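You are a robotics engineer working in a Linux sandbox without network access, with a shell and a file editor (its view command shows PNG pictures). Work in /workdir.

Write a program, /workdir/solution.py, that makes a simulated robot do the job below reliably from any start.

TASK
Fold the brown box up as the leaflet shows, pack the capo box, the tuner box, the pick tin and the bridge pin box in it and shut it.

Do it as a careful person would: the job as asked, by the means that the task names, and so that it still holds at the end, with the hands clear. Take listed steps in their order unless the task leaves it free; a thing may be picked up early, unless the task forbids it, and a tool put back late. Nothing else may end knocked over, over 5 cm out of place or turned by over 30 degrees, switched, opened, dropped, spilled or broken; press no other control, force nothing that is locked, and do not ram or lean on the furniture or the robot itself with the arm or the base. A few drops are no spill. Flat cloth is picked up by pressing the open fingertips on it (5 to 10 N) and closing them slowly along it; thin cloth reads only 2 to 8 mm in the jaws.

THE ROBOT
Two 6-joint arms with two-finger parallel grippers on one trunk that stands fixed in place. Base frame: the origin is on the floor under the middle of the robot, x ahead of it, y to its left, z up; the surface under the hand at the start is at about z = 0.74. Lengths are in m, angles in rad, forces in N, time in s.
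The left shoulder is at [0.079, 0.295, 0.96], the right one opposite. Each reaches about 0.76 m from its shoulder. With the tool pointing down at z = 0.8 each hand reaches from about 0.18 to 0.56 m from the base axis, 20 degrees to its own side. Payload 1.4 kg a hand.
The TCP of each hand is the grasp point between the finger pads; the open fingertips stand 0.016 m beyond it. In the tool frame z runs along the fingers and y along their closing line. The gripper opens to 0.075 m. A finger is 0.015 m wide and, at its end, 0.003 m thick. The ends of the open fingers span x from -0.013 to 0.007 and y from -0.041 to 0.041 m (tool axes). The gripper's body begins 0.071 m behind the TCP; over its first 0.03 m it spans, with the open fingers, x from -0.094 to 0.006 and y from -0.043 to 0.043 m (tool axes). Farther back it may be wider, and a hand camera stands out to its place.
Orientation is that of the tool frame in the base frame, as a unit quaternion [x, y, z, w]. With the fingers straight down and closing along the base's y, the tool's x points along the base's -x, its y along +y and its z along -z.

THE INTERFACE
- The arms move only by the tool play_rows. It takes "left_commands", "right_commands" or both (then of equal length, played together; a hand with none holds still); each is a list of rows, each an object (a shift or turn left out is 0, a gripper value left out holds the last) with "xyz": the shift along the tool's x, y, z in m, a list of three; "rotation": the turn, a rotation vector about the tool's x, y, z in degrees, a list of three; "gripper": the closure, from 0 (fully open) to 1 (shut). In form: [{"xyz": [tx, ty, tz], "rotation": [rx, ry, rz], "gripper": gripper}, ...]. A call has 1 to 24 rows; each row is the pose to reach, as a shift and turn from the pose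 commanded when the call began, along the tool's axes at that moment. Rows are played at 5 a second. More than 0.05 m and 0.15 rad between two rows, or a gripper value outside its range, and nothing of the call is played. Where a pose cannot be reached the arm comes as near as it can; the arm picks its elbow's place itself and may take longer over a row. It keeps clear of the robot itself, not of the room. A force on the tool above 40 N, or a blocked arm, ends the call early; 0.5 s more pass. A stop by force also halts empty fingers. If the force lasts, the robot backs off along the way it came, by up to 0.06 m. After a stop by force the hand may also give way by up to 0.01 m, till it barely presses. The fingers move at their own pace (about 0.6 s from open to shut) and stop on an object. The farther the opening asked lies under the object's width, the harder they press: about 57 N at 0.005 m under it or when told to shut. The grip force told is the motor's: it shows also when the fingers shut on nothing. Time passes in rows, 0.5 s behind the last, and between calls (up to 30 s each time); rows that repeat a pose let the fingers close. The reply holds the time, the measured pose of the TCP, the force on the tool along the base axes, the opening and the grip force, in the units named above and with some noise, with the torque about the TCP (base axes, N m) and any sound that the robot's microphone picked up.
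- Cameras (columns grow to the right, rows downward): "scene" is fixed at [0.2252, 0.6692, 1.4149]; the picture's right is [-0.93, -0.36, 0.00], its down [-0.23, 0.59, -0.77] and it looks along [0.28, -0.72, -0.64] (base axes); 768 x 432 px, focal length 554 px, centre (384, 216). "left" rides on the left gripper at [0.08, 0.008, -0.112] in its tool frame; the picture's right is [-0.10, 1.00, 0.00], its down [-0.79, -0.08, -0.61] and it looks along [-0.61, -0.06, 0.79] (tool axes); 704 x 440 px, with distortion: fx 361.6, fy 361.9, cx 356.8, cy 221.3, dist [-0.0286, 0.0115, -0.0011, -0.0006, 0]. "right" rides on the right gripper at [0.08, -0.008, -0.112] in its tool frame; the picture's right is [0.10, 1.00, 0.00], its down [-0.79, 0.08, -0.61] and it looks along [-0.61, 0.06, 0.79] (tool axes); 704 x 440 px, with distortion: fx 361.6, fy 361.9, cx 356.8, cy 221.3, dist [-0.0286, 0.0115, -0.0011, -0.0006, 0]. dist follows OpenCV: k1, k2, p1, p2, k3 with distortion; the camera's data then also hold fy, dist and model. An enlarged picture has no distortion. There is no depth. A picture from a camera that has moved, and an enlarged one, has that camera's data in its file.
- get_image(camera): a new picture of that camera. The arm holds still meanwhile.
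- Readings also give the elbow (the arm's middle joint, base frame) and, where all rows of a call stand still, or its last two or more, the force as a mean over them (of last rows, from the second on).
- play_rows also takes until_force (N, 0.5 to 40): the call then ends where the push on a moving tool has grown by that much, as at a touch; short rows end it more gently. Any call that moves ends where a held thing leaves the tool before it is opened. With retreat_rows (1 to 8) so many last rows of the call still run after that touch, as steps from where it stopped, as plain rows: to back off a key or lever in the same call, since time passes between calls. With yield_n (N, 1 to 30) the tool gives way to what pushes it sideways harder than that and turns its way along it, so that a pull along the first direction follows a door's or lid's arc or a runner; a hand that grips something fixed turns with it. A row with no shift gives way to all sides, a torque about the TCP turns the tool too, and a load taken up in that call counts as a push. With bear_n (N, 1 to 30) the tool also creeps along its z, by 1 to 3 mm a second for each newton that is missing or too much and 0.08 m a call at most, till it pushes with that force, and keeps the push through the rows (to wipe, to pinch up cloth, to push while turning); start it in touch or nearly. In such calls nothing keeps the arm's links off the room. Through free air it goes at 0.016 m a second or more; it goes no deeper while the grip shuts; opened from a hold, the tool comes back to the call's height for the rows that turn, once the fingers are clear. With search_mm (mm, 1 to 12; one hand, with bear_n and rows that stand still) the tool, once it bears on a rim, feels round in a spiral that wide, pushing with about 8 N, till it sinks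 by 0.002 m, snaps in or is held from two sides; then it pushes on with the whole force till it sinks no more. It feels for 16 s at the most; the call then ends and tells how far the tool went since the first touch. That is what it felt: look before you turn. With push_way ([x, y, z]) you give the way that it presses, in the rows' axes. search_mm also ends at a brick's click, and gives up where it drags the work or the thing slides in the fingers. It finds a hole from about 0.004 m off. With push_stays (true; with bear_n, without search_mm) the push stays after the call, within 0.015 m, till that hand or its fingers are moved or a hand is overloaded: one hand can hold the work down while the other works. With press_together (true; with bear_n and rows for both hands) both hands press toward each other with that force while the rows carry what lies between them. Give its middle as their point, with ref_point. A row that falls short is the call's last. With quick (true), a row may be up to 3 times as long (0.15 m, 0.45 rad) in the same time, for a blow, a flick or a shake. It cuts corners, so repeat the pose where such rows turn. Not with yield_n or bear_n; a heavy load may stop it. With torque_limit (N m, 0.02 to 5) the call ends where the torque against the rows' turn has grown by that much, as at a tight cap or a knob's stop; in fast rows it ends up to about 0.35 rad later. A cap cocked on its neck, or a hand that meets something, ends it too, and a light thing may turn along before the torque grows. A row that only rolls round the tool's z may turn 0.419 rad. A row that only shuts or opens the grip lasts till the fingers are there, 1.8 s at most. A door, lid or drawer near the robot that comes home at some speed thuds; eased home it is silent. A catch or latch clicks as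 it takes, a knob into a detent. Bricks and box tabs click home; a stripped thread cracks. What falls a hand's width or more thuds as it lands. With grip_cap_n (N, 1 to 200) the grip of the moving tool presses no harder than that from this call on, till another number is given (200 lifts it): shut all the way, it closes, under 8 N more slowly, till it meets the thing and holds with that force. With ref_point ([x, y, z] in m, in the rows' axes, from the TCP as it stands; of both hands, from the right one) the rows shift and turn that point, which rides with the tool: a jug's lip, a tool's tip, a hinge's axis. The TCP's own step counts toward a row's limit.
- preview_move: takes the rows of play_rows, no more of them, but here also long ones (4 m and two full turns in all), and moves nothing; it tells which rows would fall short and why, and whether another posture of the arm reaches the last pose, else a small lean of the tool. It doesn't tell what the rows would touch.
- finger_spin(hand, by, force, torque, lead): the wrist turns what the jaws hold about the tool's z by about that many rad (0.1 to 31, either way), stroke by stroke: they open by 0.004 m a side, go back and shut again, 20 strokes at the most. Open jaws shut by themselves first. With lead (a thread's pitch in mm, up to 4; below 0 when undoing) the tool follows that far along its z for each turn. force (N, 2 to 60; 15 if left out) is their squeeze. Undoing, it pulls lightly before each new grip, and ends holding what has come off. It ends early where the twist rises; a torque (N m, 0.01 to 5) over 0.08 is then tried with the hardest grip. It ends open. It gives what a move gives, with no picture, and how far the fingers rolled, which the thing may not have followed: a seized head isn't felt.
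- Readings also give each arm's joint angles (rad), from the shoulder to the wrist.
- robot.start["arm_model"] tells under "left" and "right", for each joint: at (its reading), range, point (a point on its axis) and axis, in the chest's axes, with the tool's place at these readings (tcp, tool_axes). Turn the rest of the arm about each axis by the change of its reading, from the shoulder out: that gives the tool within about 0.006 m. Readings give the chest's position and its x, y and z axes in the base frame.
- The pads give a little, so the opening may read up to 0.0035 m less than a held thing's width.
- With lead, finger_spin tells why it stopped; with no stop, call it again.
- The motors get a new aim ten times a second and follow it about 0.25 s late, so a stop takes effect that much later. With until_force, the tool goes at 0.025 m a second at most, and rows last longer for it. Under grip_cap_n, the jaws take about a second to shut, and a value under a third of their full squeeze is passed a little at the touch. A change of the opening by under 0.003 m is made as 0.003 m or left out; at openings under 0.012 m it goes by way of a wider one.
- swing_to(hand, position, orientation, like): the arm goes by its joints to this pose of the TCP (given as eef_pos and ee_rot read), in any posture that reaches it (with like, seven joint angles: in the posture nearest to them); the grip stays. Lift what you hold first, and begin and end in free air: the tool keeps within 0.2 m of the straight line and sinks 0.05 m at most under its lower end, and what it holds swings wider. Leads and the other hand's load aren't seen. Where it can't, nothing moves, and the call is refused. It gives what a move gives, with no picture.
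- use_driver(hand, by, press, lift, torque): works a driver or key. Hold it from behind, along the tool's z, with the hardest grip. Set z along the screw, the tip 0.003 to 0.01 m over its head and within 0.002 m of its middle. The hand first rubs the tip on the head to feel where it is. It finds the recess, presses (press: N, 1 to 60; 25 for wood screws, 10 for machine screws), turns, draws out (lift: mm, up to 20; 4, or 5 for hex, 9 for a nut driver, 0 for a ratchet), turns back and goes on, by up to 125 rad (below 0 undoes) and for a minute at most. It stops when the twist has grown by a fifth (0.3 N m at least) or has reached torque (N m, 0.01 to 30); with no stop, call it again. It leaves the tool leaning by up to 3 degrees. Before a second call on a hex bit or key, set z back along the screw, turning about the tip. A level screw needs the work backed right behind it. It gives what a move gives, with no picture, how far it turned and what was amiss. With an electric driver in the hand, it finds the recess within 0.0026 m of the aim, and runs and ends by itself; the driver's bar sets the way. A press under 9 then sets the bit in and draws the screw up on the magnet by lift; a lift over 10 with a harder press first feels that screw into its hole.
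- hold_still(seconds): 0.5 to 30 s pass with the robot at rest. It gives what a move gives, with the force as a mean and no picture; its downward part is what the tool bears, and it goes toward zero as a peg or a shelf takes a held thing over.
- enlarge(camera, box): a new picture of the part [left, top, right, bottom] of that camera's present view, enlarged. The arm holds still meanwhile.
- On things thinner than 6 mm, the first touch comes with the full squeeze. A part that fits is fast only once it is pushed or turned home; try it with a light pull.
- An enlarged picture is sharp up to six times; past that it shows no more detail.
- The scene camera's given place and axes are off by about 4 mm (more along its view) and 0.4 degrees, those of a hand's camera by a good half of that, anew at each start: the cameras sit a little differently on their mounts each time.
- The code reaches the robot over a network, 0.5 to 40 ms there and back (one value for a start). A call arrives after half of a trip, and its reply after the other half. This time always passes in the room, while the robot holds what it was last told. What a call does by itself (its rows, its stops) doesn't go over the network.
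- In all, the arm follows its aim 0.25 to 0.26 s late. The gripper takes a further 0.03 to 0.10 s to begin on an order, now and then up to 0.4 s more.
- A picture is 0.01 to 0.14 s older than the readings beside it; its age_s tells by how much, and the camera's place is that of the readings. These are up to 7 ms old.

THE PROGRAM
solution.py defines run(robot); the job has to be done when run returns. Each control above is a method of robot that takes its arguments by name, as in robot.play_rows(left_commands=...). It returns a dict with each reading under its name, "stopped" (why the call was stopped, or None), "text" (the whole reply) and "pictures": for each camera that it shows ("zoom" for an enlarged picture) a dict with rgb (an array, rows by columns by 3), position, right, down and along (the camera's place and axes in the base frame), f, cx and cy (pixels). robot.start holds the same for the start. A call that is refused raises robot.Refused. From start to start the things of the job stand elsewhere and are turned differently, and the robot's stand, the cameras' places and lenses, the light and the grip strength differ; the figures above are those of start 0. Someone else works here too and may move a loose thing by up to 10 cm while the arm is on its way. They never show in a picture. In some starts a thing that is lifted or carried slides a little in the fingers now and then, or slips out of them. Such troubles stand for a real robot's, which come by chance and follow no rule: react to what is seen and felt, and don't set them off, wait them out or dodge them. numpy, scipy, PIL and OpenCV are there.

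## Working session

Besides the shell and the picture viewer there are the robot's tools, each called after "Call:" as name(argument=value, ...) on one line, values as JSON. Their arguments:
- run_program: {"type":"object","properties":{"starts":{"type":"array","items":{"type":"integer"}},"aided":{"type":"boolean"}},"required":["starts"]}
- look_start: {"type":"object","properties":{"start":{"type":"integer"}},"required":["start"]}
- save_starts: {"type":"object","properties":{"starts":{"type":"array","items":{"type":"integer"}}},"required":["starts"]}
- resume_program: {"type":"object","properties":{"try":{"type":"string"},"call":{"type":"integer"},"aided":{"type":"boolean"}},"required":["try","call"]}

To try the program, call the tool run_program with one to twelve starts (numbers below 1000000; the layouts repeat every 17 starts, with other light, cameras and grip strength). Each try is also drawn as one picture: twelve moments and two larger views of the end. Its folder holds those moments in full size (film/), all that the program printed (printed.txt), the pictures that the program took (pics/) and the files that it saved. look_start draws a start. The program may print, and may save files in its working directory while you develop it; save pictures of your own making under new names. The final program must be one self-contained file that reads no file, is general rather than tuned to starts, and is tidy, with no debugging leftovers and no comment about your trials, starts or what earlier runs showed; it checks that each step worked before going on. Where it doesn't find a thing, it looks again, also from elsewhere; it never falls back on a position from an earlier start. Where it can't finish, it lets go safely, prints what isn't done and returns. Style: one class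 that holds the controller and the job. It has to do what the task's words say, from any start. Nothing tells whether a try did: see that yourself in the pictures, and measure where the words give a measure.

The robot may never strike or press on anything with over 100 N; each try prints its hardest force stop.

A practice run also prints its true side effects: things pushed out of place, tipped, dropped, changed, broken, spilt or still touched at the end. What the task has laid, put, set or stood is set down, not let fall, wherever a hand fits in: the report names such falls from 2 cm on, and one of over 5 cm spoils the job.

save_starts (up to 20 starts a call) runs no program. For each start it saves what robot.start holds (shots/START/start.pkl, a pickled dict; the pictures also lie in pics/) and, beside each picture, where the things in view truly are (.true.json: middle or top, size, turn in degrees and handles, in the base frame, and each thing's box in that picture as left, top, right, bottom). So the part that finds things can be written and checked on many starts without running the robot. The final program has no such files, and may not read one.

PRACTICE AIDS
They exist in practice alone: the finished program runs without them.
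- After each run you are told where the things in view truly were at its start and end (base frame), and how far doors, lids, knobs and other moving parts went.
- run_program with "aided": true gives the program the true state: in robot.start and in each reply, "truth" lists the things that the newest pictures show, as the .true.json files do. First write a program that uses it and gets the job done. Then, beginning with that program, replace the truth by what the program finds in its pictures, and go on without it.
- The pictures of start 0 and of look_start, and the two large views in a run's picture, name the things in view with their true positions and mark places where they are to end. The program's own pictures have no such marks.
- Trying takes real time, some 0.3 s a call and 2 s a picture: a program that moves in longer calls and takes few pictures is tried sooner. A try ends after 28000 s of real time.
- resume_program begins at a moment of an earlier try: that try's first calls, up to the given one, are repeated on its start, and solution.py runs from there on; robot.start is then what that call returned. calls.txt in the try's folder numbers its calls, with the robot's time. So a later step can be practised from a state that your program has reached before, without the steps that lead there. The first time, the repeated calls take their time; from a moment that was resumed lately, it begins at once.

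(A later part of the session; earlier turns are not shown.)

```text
truly, parts that move: brown box right side turns from 90 (shut) to 0 (open) degrees: 0 at the start, 0 to 160.1 on the way, 89.6 at the end; brown box left front ear turns from 90 (shut) to 0 (open) degrees: -0 at the start, -77.9 to 164.6 on the way, 89.6 at the end; brown box right front ear turns from 90 (shut) to 0 (open) degrees: -0 at the start, -75.6 to 159.6 on the way, 89.6 at the end; brown box left side turns from 90 (shut) to 0 (open) degrees: 0 at the start, 0 to 160.7 on the way, 89 at the end; brown box right back ear turns from 90 (shut) to 0 (open) degrees: 0 at the start, -75.6 to 166.8 on the way, 89.3 at the end; brown box front wall turns from 90 (shut) to 0 (open) degrees: -0 at the start, -3.5 to 90.7 on the way, 89.4 at the end; brown box wall top turns from 90 (shut) to 0 (open) degrees: -0 at the start, -1.1 to 84.4 on the way, 83 at the end; brown box inner wall turns from 90 (shut) to 0 (open) degrees: 0 at the start, -1.4 to 132 on the way, 96 at the end
The box is folded, packed and shut.

start 219: the program ran to its end; ended at 711 s after 453 calls; force stops 0; side effects: none; picture: runs/181_start219/film.png
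truly, at the start (base frame, m): brown box middle [0.355, -0.131, 0.741], turned -77.0 degrees; capo box middle [0.262, 0.133, 0.749], turned -15.0 degrees; brown box inside top [0.357, -0.131, 0.743], turned -77.0 degrees; tuner box middle [0.512, -0.297, 0.749], turned -10.0 degrees; pick tin middle [0.43, 0.118, 0.748], turned -121.0 degrees; bridge pin box middle [0.431, -0.319, 0.748], turned -94.0 degrees; brown box right front ear middle [0.289, -0.259, 0.741], turned to -0.0 degrees (shut 90.0, open 0.0); brown box right side middle [0.38, -0.238, 0.741], turned to 0.0 degrees (shut 90.0, open 0.0); brown box left side middle [0.33, -0.025, 0.741], turned to 0.0 degrees (shut 90.0, open 0.0); brown box left front ear middle [0.238, -0.047, 0.741], turned to -0.0 degrees (shut 90.0, open 0.0); brown box front wall middle [0.266, -0.153, 0.741], turned to -0.0 degrees (shut 90.0, open 0.0); brown box wall top middle [0.241, -0.159, 0.741], turned to -0.0 degrees (shut 90.0, open 0.0); brown box inner wall middle [0.216, -0.165, 0.741], turned to 0.0 degrees (shut 90.0, open 0.0); brown box right back ear middle [0.469, -0.216, 0.741], turned to 0.0 degrees (shut 90.0, open 0.0); brown box left back ear middle [0.419, -0.004, 0.741], turned to 0.0 degrees (shut 90.0, open 0.0); brown box back wall middle [0.444, -0.11, 0.741], turned to -0.0 degrees (shut 90.0, open 0.0)
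truly, at the end (base frame, m): brown box middle [0.397, -0.033, 0.741], turned -91.0 degrees; brown box inside top [0.399, -0.033, 0.743], turned -91.0 degrees; brown box right lid wing middle [0.4, -0.115, 0.77], turned to 88.5 degrees (shut 90.0, open 0.0); brown box right side middle [0.396, -0.12, 0.764], turned to 89.2 degrees (shut 90.0, open 0.0); brown box left lid wing middle [0.402, 0.049, 0.77], turned to 91.2 degrees (shut 90.0, open 0.0); brown box left side middle [0.398, 0.054, 0.764], turned to 89.2 degrees (shut 90.0, open 0.0); brown box right front ear middle [0.33, -0.091, 0.764], turned to 89.6 degrees (shut 90.0, open 0.0); brown box left front ear middle [0.332, 0.026, 0.764], turned to 89.6 degrees (shut 90.0, open 0.0); brown box wall top middle [0.331, -0.032, 0.787], turned to 83.6 degrees (shut 90.0, open 0.0); brown box lid middle [0.404, -0.033, 0.786], turned to 92.9 degrees (shut 90.0, open 0.0); brown box lid flap middle [0.339, -0.032, 0.768], turned to 86.6 degrees (shut 90.0, open 0.0); brown box inner wall middle [0.335, -0.032, 0.765], turned to 95.5 degrees (shut 90.0, open 0.0); brown box front wall middle [0.328, -0.032, 0.764], turned to 89.4 degrees (shut 90.0, open 0.0); brown box back wall middle [0.467, -0.034, 0.764], turned to 87.2 degrees (shut 90.0, open 0.0); fret brush middle [0.492, 0.267, 0.76], turned -6.0 degrees; graphite bottle middle [0.562, 0.247, 0.769], turned -90.0 degrees
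truly, parts that move: brown box right front ear turns from 90 (shut) to 0 (open) degrees: -0 at the start, -75.1 to 159.3 on the way, 89.6 at the end; brown box right side turns from 90 (shut) to 0 (open) degrees: 0 at the start, 0 to 159.9 on the way, 89.2 at the end; brown box left side turns from 90 (shut) to 0 (open) degrees: 0 at the start, 0 to 160.3 on the way, 89.2 at the end; brown box left front ear turns from 90 (shut) to 0 (open) degrees: -0 at the start, -76.5 to 160 on the way, 89.6 at the end; brown box front wall turns from 90 (shut) to 0 (open) degrees: -0 at the start, -3.2 to 90.7 on the way, 89.4 at the end; brown box wall top turns from 90 (shut) to 0 (open) degrees: -0 at the start, -0.7 to 85.3 on the way, 83.6 at the end; brown box inner wall turns from 90 (shut) to 0 (open) degrees: 0 at the start, -1 to 126.8 on the way, 95.5 at the end; brown box right back ear turns from 90 (shut) to 0 (open) degrees: 0 at the start, -75.1 to 167 on the way, 89.3 at the end
Trouble with packing the tuner box: the tuner box is not between the fingers
The box is folded, packed and shut.

start 220: the program ran to its end; ended at 705 s after 441 calls; force stops 0; side effects: none; picture: runs/181_start220/film.png
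truly, at the start (base frame, m): brown box middle [0.365, -0.007, 0.741], turned -110.0 degrees; capo box middle [0.275, 0.288, 0.749], turned -57.0 degrees; brown box inside top [0.367, -0.007, 0.743], turned -110.0 degrees; tuner box middle [0.254, -0.183, 0.749], turned 90.0 degrees; pick tin middle [0.292, 0.203, 0.748], turned -23.0 degrees; bridge pin box middle [0.359, -0.271, 0.748], turned 155.0 degrees; brown box right back ear middle [0.414, -0.14, 0.741], turned to 0.0 degrees (shut 90.0, open 0.0); brown box right side middle [0.328, -0.109, 0.741], turned to 0.0 degrees (shut 90.0, open 0.0); power plug middle [0.36, -0.341, 0.746], turned -90.0 degrees; brown box left front ear middle [0.314, 0.128, 0.741], turned to -0.0 degrees (shut 90.0, open 0.0); brown box right lid wing middle [0.502, -0.162, 0.741], turned to 0.0 degrees (shut 90.0, open 0.0); brown box right front ear middle [0.239, -0.077, 0.741], turned to -0.0 degrees (shut 90.0, open 0.0); brown box back wall middle [0.452, -0.038, 0.741], turned to -0.0 degrees (shut 90.0, open 0.0); brown box left side middle [0.403, 0.096, 0.741], turned to 0.0 degrees (shut 90.0, open 0.0); power plug middle [0.36, -0.383, 0.746], turned -90.0 degrees; brown box wall top middle [0.255, 0.034, 0.741], turned to -0.0 degrees (shut 90.0, open 0.0)
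truly, at the end (base frame, m): brown box middle [0.382, -0.012, 0.741], turned -90.0 degrees; brown box right lid wing middle [0.386, -0.095, 0.769], turned to 87.7 degrees (shut 90.0, open 0.0); brown box right side middle [0.382, -0.098, 0.764], turned to 89.8 degrees (shut 90.0, open 0.0); brown box left lid wing middle [0.387, 0.07, 0.769], turned to 91.3 degrees (shut 90.0, open 0.0); brown box left side middle [0.382, 0.075, 0.764], turned to 90.2 degrees (shut 90.0, open 0.0); brown box right front ear middle [0.316, -0.07, 0.764], turned to 89.6 degrees (shut 90.0, open 0.0); brown box left front ear middle [0.316, 0.046, 0.764], turned to 89.6 degrees (shut 90.0, open 0.0); brown box wall top middle [0.316, -0.012, 0.787], turned to 83.2 degrees (shut 90.0, open 0.0); brown box lid middle [0.389, -0.012, 0.786], turned to 93.6 degrees (shut 90.0, open 0.0); brown box lid flap middle [0.324, -0.012, 0.767], turned to 86.0 degrees (shut 90.0, open 0.0); brown box inner wall middle [0.32, -0.012, 0.765], turned to 95.9 degrees (shut 90.0, open 0.0); brown box front wall middle [0.313, -0.012, 0.764], turned to 89.4 degrees (shut 90.0, open 0.0); brown box back wall middle [0.452, -0.012, 0.764], turned to 87.2 degrees (shut 90.0, open 0.0); power plug middle [0.36, -0.341, 0.746], turned -90.0 degrees; power plug middle [0.36, -0.383, 0.746], turned -90.0 degrees; power lead middle [0.252, -0.362, 0.743]
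truly, parts that move: brown box right back ear turns from 90 (shut) to 0 (open) degrees: 0 at the start, -76 to 167.9 on the way, 89.4 at the end; brown box right side turns from 90 (shut) to 0 (open) degrees: 0 at the start, 0 to 160.1 on the way, 89.8 at the end; brown box left front ear turns from 90 (shut) to 0 (open) degrees: -0 at the start, -76.6 to 163.3 on the way, 89.6 at the end; brown box right lid wing turns from 90 (shut) to 0 (open) degrees: 0 at the start, -0.5 to 162.1 on the way, 87.7 at the end; brown box right front ear turns from 90 (shut) to 0 (open) degrees: -0 at the start, -76.1 to 162.3 on the way, 89.6 at the end; brown box back wall turns from 90 (shut) to 0 (open) degrees: -0 at the start, -0 to 90.6 on the way, 87.2 at the end; brown box left side turns from 90 (shut) to 0 (open) degrees: 0 at the start, 0 to 160.4 on the way, 90.2 at the end; brown box wall top turns from 90 (shut) to 0 (open) degrees: -0 at the start, -0.9 to 85.2 on the way, 83.2 at the end
The box is folded, packed and shut.

start 221: the program ran to its end; ended at 749 s after 470 calls; force stops 0; side effects: none; picture: runs/181_start221/film.png
truly, at the start (base frame, m): brown box middle [0.412, 0.05, 0.741], turned -84.0 degrees; capo box middle [0.492, 0.26, 0.749], turned -39.0 degrees; brown box inside top [0.414, 0.05, 0.743], turned -84.0 degrees; tuner box middle [0.325, -0.184, 0.749], turned -121.0 degrees; pick tin middle [0.646, 0.278, 0.748], turned -124.0 degrees; bridge pin box middle [0.654, -0.116, 0.748], turned 15.0 degrees; brown box right front ear middle [0.331, -0.069, 0.741], turned to -0.0 degrees (shut 90.0, open 0.0); brown box inner wall middle [0.27, 0.034, 0.741], turned to 0.0 degrees (shut 90.0, open 0.0); brown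 box wall top middle [0.295, 0.037, 0.741], turned to -0.0 degrees (shut 90.0, open 0.0); brown box front wall middle [0.321, 0.04, 0.741], turned to -0.0 degrees (shut 90.0, open 0.0); care case middle [0.387, 0.567, 0.756], turned -90.0 degrees; brown box right side middle [0.424, -0.058, 0.741], turned to 0.0 degrees (shut 90.0, open 0.0); brown box left front ear middle [0.306, 0.148, 0.741], turned to -0.0 degrees (shut 90.0, open 0.0); brown box right back ear middle [0.515, -0.048, 0.741], turned to 0.0 degrees (shut 90.0, open 0.0); brown box left side middle [0.4, 0.159, 0.741], turned to 0.0 degrees (shut 90.0, open 0.0); brown box back wall middle [0.503, 0.06, 0.741], turned to -0.0 degrees (shut 90.0, open 0.0)
truly, at the end (base frame, m): brown box middle [0.393, 0.032, 0.741], turned -87.0 degrees; brown box left lid wing middle [0.393, 0.114, 0.769], turned to 91.5 degrees (shut 90.0, open 0.0); brown box left side middle [0.389, 0.119, 0.764], turned to 89.7 degrees (shut 90.0, open 0.0); brown box right lid wing middle [0.402, -0.05, 0.769], turned to 88.0 degrees (shut 90.0, open 0.0); brown box right side middle [0.398, -0.054, 0.764], turned to 89.3 degrees (shut 90.0, open 0.0); brown box right front ear middle [0.33, -0.029, 0.764], turned to 89.6 degrees (shut 90.0, open 0.0); brown box left front ear middle [0.324, 0.087, 0.764], turned to 89.6 degrees (shut 90.0, open 0.0); brown box wall top middle [0.327, 0.029, 0.787], turned to 83.8 degrees (shut 90.0, open 0.0); brown box lid middle [0.4, 0.033, 0.786], turned to 93.1 degrees (shut 90.0, open 0.0); brown box lid flap middle [0.335, 0.03, 0.768], turned to 86.4 degrees (shut 90.0, open 0.0); brown box inner wall middle [0.331, 0.029, 0.765], turned to 95.2 degrees (shut 90.0, open 0.0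); brown box front wall middle [0.324, 0.029, 0.764], turned to 89.4 degrees (shut 90.0, open 0.0); brown box back wall middle [0.463, 0.036, 0.764], turned to 87.2 degrees (shut 90.0, open 0.0); power lead middle [0.353, -0.312, 0.743]; power plug middle [0.46, -0.291, 0.746], turned -90.0 degrees; power plug middle [0.46, -0.333, 0.746], turned -90.0 degrees
truly, parts that move: brown box right front ear turns from 90 (shut) to 0 (open) degrees: -0 at the start, -77.1 to 164.7 on the way, 89.6 at the end; brown box inner wall turns from 90 (shut) to 0 (open) degrees: 0 at the start, -1.3 to 132.9 on the way, 95.2 at the end; brown box wall top turns from 90 (shut) to 0 (open) degrees: -0 at the start, -1.1 to 85.8 on the way, 83.8 at the end; brown box front wall turns from 90 (shut) to 0 (open) degrees: -0 at the start, -4.4 to 90.7 on the way, 89.4 at the end; brown box right side turns from 90 (shut) to 0 (open) degrees: 0 at the start, 0 to 160.5 on the way, 89.3 at the end; brown box left front ear turns from 90 (shut) to 0 (open) degrees: -0 at the start, -76.9 to 161.9 on the way, 89.6 at the end; brown box right back ear turns from 90 (shut) to 0 (open) degrees: 0 at the start, -77.1 to 168.3 on the way, 89.3 at the end; brown box left side turns from 90 (shut) to 0 (open) degrees: 0 at the start, 0 to 160.4 on the way, 89.7 at the end
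The box is folded, packed and shut.

start 222: the program ran to its end; ended at 701 s after 437 calls; force stops 0; side effects: none; picture: runs/181_start222/film.png
truly, at the start (base frame, m): brown box middle [0.463, 0.014, 0.741], turned -99.0 degrees; capo box middle [0.413, 0.232, 0.749], turned -27.0 degrees; brown box inside top [0.465, 0.013, 0.743], turned -99.0 degrees; tuner box middle [0.37, -0.255, 0.749], turned 92.0 degrees; pick tin middle [0.612, 0.182, 0.748], turned -154.0 degrees; bridge pin box middle [0.57, -0.189, 0.748], turned -2.0 degrees; brown box right front ear middle [0.353, -0.08, 0.741], turned to -0.0 degrees (shut 90.0, open 0.0); brown box right side middle [0.447, -0.094, 0.741], turned to 0.0 degrees (shut 90.0, open 0.0); brown box left front ear middle [0.386, 0.136, 0.741], turned to -0.0 degrees (shut 90.0, open 0.0); brown box inner wall middle [0.321, 0.035, 0.741], turned to 0.0 degrees (shut 90.0, open 0.0); brown box wall top middle [0.347, 0.031, 0.741], turned to -0.0 degrees (shut 90.0, open 0.0); brown box front wall middle [0.372, 0.027, 0.741], turned to -0.0 degrees (shut 90.0, open 0.0); power lead middle [0.352, -0.362, 0.743]; power plug middle [0.46, -0.341, 0.746], turned -90.0 degrees; brown box right back ear middle [0.537, -0.108, 0.741], turned to 0.0 degrees (shut 90.0, open 0.0); brown box left side middle [0.479, 0.122, 0.741], turned to 0.0 degrees (shut 90.0, open 0.0)
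truly, at the end (base frame, m): brown box middle [0.386, 0.015, 0.741], turned -87.0 degrees; brown box left lid wing middle [0.386, 0.098, 0.769], turned to 87.5 degrees (shut 90.0, open 0.0); brown box left side middle [0.381, 0.102, 0.764], turned to 89.3 degrees (shut 90.0, open 0.0); brown box right lid wing middle [0.395, -0.066, 0.769], turned to 89.9 degrees (shut 90.0, open 0.0); brown box right side middle [0.391, -0.072, 0.764], turned to 89.2 degrees (shut 90.0, open 0.0); brown box left front ear middle [0.317, 0.07, 0.764], turned to 89.6 degrees (shut 90.0, open 0.0); brown box right front ear middle [0.324, -0.047, 0.764], turned to 89.6 degrees (shut 90.0, open 0.0); brown box wall top middle [0.32, 0.011, 0.787], turned to 84.2 degrees (shut 90.0, open 0.0); brown box lid middle [0.394, 0.016, 0.786], turned to 93.0 degrees (shut 90.0, open 0.0); brown box lid flap middle [0.329, 0.012, 0.768], turned to 86.5 degrees (shut 90.0, open 0.0); brown box inner wall middle [0.324, 0.012, 0.765], turned to 94.8 degrees (shut 90.0, open 0.0); brown box front wall middle [0.317, 0.011, 0.764], turned to 89.4 degrees (shut 90.0, open 0.0); brown box back wall middle [0.457, 0.019, 0.764], turned to 87.2 degrees (shut 90.0, open 0.0); power lead middle [0.352, -0.362, 0.743]; power plug middle [0.46, -0.341, 0.746], turned -90.0 degrees; fret brush middle [0.542, 0.367, 0.76], turned -6.0 degrees
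truly, parts that move: brown box right front ear turns from 90 (shut) to 0 (open) degrees: -0 at the start, -77.3 to 161 on the way, 89.6 at the end; brown box right side turns from 90 (shut) to 0 (open) degrees: 0 at the start, 0 to 160.5 on the way, 89.2 at the end; brown box left front ear turns from 90 (shut) to 0 (open) degrees: -0 at the start, -78.5 to 161.6 on the way, 89.6 at the end; brown box inner wall turns from 90 (shut) to 0 (open) degrees: 0 at the start, -1.3 to 132.4 on the way, 94.8 at the end; brown box wall top turns from 90 (shut) to 0 (open) degrees: -0 at the start, -1.2 to 85.8 on the way, 84.2 at the end; brown box front wall turns from 90 (shut) to 0 (open) degrees: -0 at the start, -5.9 to 90.7 on the way, 89.4 at the end; brown box right back ear turns from 90 (shut) to 0 (open) degrees: 0 at the start, -77.2 to 169 on the way, 89.3 at the end; brown box left side turns from 90 (shut) to 0 (open) degrees: 0 at the start, 0 to 160.8 on the way, 89.3 at the end
The box is folded, packed and shut.

start 223: the program ran to its end; ended at 689 s after 429 calls; force stops 0; side effects: none; picture: runs/181_start223/film.png
truly, at the start (base frame, m): brown box middle [0.346, 0.003, 0.741], turned -83.0 degrees; capo box middle [0.338, 0.235, 0.749], turned -43.0 degrees; brown box inside top [0.348, 0.003, 0.743], turned -83.0 degrees; tuner box middle [0.463, -0.219, 0.749], turned -173.0 degrees; pick tin middle [0.497, 0.214, 0.748], turned -40.0 degrees; bridge pin box middle [0.541, -0.212, 0.748], turned -83.0 degrees; brown box right side middle [0.359, -0.106, 0.741], turned to 0.0 degrees (shut 90.0, open 0.0); brown box left side middle [0.333, 0.111, 0.741], turned to 0.0 degrees (shut 90.0, open 0.0); brown box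 right front ear middle [0.265, -0.117, 0.741], turned to -0.0 degrees (shut 90.0, open 0.0); brown box left back ear middle [0.424, 0.122, 0.741], turned to 0.0 degrees (shut 90.0, open 0.0); fret brush middle [0.442, 0.317, 0.76], turned -6.0 degrees; brown box right back ear middle [0.449, -0.095, 0.741], turned to 0.0 degrees (shut 90.0, open 0.0); brown box left front ear middle [0.24, 0.1, 0.741], turned to -0.0 degrees (shut 90.0, open 0.0); graphite bottle middle [0.512, 0.297, 0.769], turned -90.0 degrees; brown box left lid wing middle [0.514, 0.122, 0.741], turned to 0.0 degrees (shut 90.0, open 0.0); brown box front wall middle [0.255, -0.008, 0.741], turned to -0.0 degrees (shut 90.0, open 0.0)
truly, at the end (base frame, m): brown box middle [0.384, 0.015, 0.741], turned -90.0 degrees; brown box left lid wing middle [0.388, 0.098, 0.771], turned to 88.1 degrees (shut 90.0, open 0.0); brown box left side middle [0.384, 0.102, 0.764], turned to 89.6 degrees (shut 90.0, open 0.0); brown box right lid wing middle [0.387, -0.067, 0.771], turned to 87.9 degrees (shut 90.0, open 0.0); brown box right side middle [0.383, -0.072, 0.764], turned to 89.0 degrees (shut 90.0, open 0.0); brown box left front ear middle [0.318, 0.074, 0.764], turned to 89.6 degrees (shut 90.0, open 0.0); brown box right front ear middle [0.317, -0.043, 0.764], turned to 89.6 degrees (shut 90.0, open 0.0); brown box wall top middle [0.318, 0.016, 0.787], turned to 83.5 degrees (shut 90.0, open 0.0); brown box lid middle [0.391, 0.015, 0.788], turned to 91.9 degrees (shut 90.0, open 0.0); brown box lid flap middle [0.326, 0.016, 0.771], turned to 87.5 degrees (shut 90.0, open 0.0); brown box inner wall middle [0.321, 0.016, 0.765], turned to 95.5 degrees (shut 90.0, open 0.0); brown box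 front wall middle [0.314, 0.016, 0.764], turned to 89.4 degrees (shut 90.0, open 0.0); fret brush middle [0.442, 0.317, 0.76], turned -6.0 degrees; brown box back wall middle [0.454, 0.015, 0.764], turned to 87.1 degrees (shut 90.0, open 0.0); graphite bottle middle [0.512, 0.297, 0.769], turned -90.0 degrees; fretboard oil bottle middle [0.512, 0.357, 0.779], turned -90.0 degrees
truly, parts that move: brown box right side turns from 90 (shut) to 0 (open) degrees: 0 at the start, 0 to 160.5 on the way, 89 at the end; brown box left side turns from 90 (shut) to 0 (open) degrees: 0 at the start, 0 to 159.9 on the way, 89.6 at the end; brown box right front ear turns from 90 (shut) to 0 (open) degrees: -0 at the start, -77.3 to 162.2 on the way, 89.6 at the end; brown box left back ear turns from 90 (shut) to 0 (open) degrees: 0 at the start, -75.2 to 169.2 on the way, 89.3 at the end; brown box right back ear turns from 90 (shut) to 0 (open) degrees: 0 at the start, -74.1 to 169 on the way, 89.3 at the end; brown box left front ear turns from 90 (shut) to 0 (open) degrees: -0 at the start, -75.3 to 160.2 on the way, 89.6 at the end; brown box left lid wing turns from 90 (shut) to 0 (open) degrees: 0 at the start, 0 to 163.1 on the way, 88.1 at the end; brown box front wall turns from 90 (shut) to 0 (open) degrees: -0 at the start, -5 to 90.7 on the way, 89.4 at the end
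The box is folded, packed and shut.

start 224: the program ran to its end; ended at 702 s after 437 calls; force stops 0; side effects: none; picture: runs/181_start224/film.png
truly, at the start (base frame, m): brown box middle [0.424, 0.08, 0.741], turned -80.0 degrees; capo box middle [0.276, 0.27, 0.749], turned 171.0 degrees; brown box inside top [0.426, 0.08, 0.743], turned -80.0 degrees; tuner box middle [0.459, -0.15, 0.749], turned 166.0 degrees; pick tin middle [0.374, 0.27, 0.748], turned 146.0 degrees; bridge pin box middle [0.34, -0.146, 0.748], turned -74.0 degrees; brown box left front ear middle [0.313, 0.171, 0.741], turned to -0.0 degrees (shut 90.0, open 0.0); brown box left side middle [0.405, 0.187, 0.741], turned to 0.0 degrees (shut 90.0, open 0.0); brown box right front ear middle [0.351, -0.044, 0.741], turned to -0.0 degrees (shut 90.0, open 0.0); brown box inner wall middle [0.283, 0.055, 0.741], turned to 0.0 degrees (shut 90.0, open 0.0); brown box wall top middle [0.309, 0.059, 0.741], turned to -0.0 degrees (shut 90.0, open 0.0); brown box front wall middle [0.334, 0.064, 0.741], turned to -0.0 degrees (shut 90.0, open 0.0); brown box left back ear middle [0.495, 0.203, 0.741], turned to 0.0 degrees (shut 90.0, open 0.0); brown box right side middle [0.443, -0.028, 0.741], turned to 0.0 degrees (shut 90.0, open 0.0); brown box back wall middle [0.515, 0.096, 0.741], turned to -0.0 degrees (shut 90.0, open 0.0); fret brush middle [0.492, 0.417, 0.76], turned -6.0 degrees
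truly, at the end (base frame, m): brown box middle [0.382, 0.027, 0.741], turned -91.0 degrees; brown box left lid wing middle [0.388, 0.11, 0.77], turned to 87.5 degrees (shut 90.0, open 0.0); brown box left side middle [0.383, 0.114, 0.764], turned to 89.4 degrees (shut 90.0, open 0.0); brown box right lid wing middle [0.386, -0.055, 0.77], turned to 89.3 degrees (shut 90.0, open 0.0); brown box right side middle [0.382, -0.059, 0.764], turned to 89.7 degrees (shut 90.0, open 0.0); brown box left front ear middle [0.317, 0.086, 0.764], turned to 89.6 degrees (shut 90.0, open 0.0); brown box right front ear middle [0.316, -0.03, 0.764], turned to 89.6 degrees (shut 90.0, open 0.0); brown box wall top middle [0.316, 0.028, 0.787], turned to 83.8 degrees (shut 90.0, open 0.0); brown box lid middle [0.39, 0.027, 0.787], turned to 92.3 degrees (shut 90.0, open 0.0); brown box lid flap middle [0.325, 0.028, 0.77], turned to 87.1 degrees (shut 90.0, open 0.0); brown box inner wall middle [0.32, 0.028, 0.765], turned to 95.2 degrees (shut 90.0, open 0.0); brown box front wall middle [0.313, 0.028, 0.764], turned to 89.4 degrees (shut 90.0, open 0.0); brown box back wall middle [0.453, 0.027, 0.764], turned to 87.1 degrees (shut 90.0, open 0.0); power plug middle [0.41, -0.291, 0.746], turned -90.0 degrees; power lead middle [0.302, -0.312, 0.743]; power plug middle [0.41, -0.333, 0.746], turned -90.0 degrees
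truly, parts that move: brown box left front ear turns from 90 (shut) to 0 (open) degrees: -0 at the start, -76.7 to 159.9 on the way, 89.6 at the end; brown box left side turns from 90 (shut) to 0 (open) degrees: 0 at the start, 0 to 160.3 on the way, 89.4 at the end; brown box right front ear turns from 90 (shut) to 0 (open) degrees: -0 at the start, -77.2 to 163.9 on the way, 89.6 at the end; brown box inner wall turns from 90 (shut) to 0 (open) degrees: 0 at the start, -1.3 to 132.5 on the way, 95.2 at the end; brown box wall top turns from 90 (shut) to 0 (open) degrees: -0 at the start, -1.1 to 85.6 on the way, 83.8 at the end; brown box front wall turns from 90 (shut) to 0 (open) degrees: -0 at the start, -4.2 to 90.7 on the way, 89.4 at the end; brown box left back ear turns from 90 (shut) to 0 (open) degrees: 0 at the start, -76.7 to 167.4 on the way, 89.3 at the end; brown box right side turns from 90 (shut) to 0 (open) degrees: 0 at the start, 0 to 160.5 on the way, 89.7 at the end
The box is folded, packed and shut.
```

```bash
cd /workdir && ls runs | tail -15 && ls runs/181_start213 && ls runs/181_start213/pics | head -100 && cmp solution.py tmp/final_b.py && wc solution.py && cat tools/mont.py
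```

```text
178_start205
179_start205
180_start205
181_start213
181_start214
181_start215
181_start216
181_start217
181_start218
181_start219
181_start220
181_start221
181_start222
181_start223
181_start224
calls.txt
film
film.png
pics
printed.txt
solution.py
000_left.json
000_left.png
000_right.json
000_right.png
000_scene.json
000_scene.png
005_left.json
005_left.png
006_right.json
006_right.png
010_left.json
010_left.png
012_left.json
012_left.png
015_left.json
015_left.png
017_left.json
017_left.png
020_left.json
020_left.png
022_left.json
022_left.png
025_left.json
025_left.png
027_left.json
027_left.png
031_right.json
031_right.png
034_right.json
034_right.png
036_right.json
036_right.png
039_right.json
039_right.png
041_right.json
041_right.png
044_right.json
044_right.png
046_right.json
046_right.png
049_right.json
049_right.png
061_left.json
061_left.png
062_right.json
062_right.png
089_left.json
089_left.png
090_right.json
090_right.png
108_left.json
108_left.png
109_right.json
109_right.png
118_left.json
118_left.png
119_right.json
119_right.png
134_left.json
134_left.png
135_right.json
135_right.png
150_left.json
150_left.png
151_right.json
151_right.png
170_left.json
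170_left.png
171_right.json
171_right.png
211_left.json
211_left.png
212_right.json
212_right.png
221_left.json
221_left.png
222_right.json
222_right.png
239_left.json
239_left.png
240_right.json
240_right.png
271_left.json
271_left.png
272_right.json
272_right.png
303_left.json
303_left.png
304_right.json
304_right.png
316_left.json
316_left.png
317_right.json
317_right.png
327_left.json
327_left.png
328_right.json
328_right.png
330_left.json
330_left.png
 1624 12345 94227 solution.py
import cv2, sys, numpy as np
# mont.py out cols width files...
out, cols, w = sys.argv[1], int(sys.argv[2]), int(sys.argv[3])
ims=[]
for f in sys.argv[4:]:
    im=cv2.imread(f); im=cv2.resize(im,(w,int(w*im.shape[0]/im.shape[1])),interpolation=cv2.INTER_AREA)
    cv2.putText(im,f.split('/')[-1][:-4],(4,14),0,0.45,(0,0,255),1); ims.append(im)
h=max(i.shape[0] for i in ims)
ims=[np.pad(i,((0,h-i.shape[0]),(0,0),(0,0))) for i in ims]
while len(ims)%cols: ims.append(ims[0]*0)
cv2.imwrite(out,np.vstack([np.hstack(ims[k:k+cols]) for k in range(0,len(ims),cols)]))
```

```bash
cd /workdir && for s in 213 214 215 216 217 218 219 220 221 222 223 224; do echo $s $(ls runs/181_start$s/pics | grep png | tail -9 | sed 's/.png//'); done; cat runs/181_start213/printed.txt; tail -45 runs/181_start213/calls.txt | cut -c1-150
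```

```text
213 425_right 428_right 433_right 443_right 448_right 451_left 452_right 482_left 483_right
214 426_right 429_right 436_right 447_right 452_right 454_left 455_right 485_left 486_right
215 434_right 437_right 444_right 452_right 457_right 459_left 460_right 490_left 491_right
216 455_right 457_right 460_right 473_right 479_right 481_left 482_right 512_left 513_right
217 463_right 466_right 469_right 480_right 486_right 488_left 489_right 518_left 519_right
218 435_right 438_right 445_right 453_right 458_right 460_left 461_right 490_left 491_right
219 441_right 444_right 451_right 459_right 465_right 467_left 468_right 498_left 499_right
220 430_right 433_right 439_right 447_right 453_right 455_left 456_right 488_left 489_right
221 458_right 461_right 468_right 479_right 483_right 485_left 486_right 518_left 519_right
222 431_right 440_right 444_right 446_left 447_right 455_left 456_right 484_left 485_right
223 418_right 421_right 428_right 438_right 444_right 446_left 447_right 475_left 476_right
224 427_right 430_right 435_right 446_right 451_right 453_left 454_right 483_left 484_right
The box is folded, packed and shut.
391 631.1 s play_rows
392 631.9 s play_rows
393 632.6 s play_rows
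394 633.3 s play_rows
395 634.1 s play_rows
396 634.8 s play_rows
397 634.9 s get_image
398 635.8 s play_rows
399 637.7 s play_rows
400 641.1 s play_rows
401 642.2 s play_rows
402 642.2 s get_image
403 645.8 s play_rows
404 645.8 s get_image
405 645.9 s get_image
406 649.0 s play_rows
407 651.0 s play_rows
408 651.7 s play_rows
409 652.5 s play_rows
410 653.2 s play_rows
411 653.9 s play_rows
412 654.7 s play_rows
413 656.8 s play_rows
414 658.2 s play_rows
415 659.5 s play_rows
416 660.8 s play_rows
417 662.4 s play_rows
418 665.7 s play_rows
419 666.5 s play_rows
420 667.2 s play_rows
421 668.0 s play_rows
422 668.8 s play_rows
423 669.5 s play_rows
424 670.7 s play_rows
425 672.0 s play_rows
426 673.4 s play_rows
427 674.6 s play_rows
428 675.5 s play_rows
429 676.5 s play_rows
430 678.4 s play_rows
431 681.2 s play_rows
432 683.3 s play_rows
433 686.0 s play_rows
434 686.0 s get_image
435 686.1 s get_image
```

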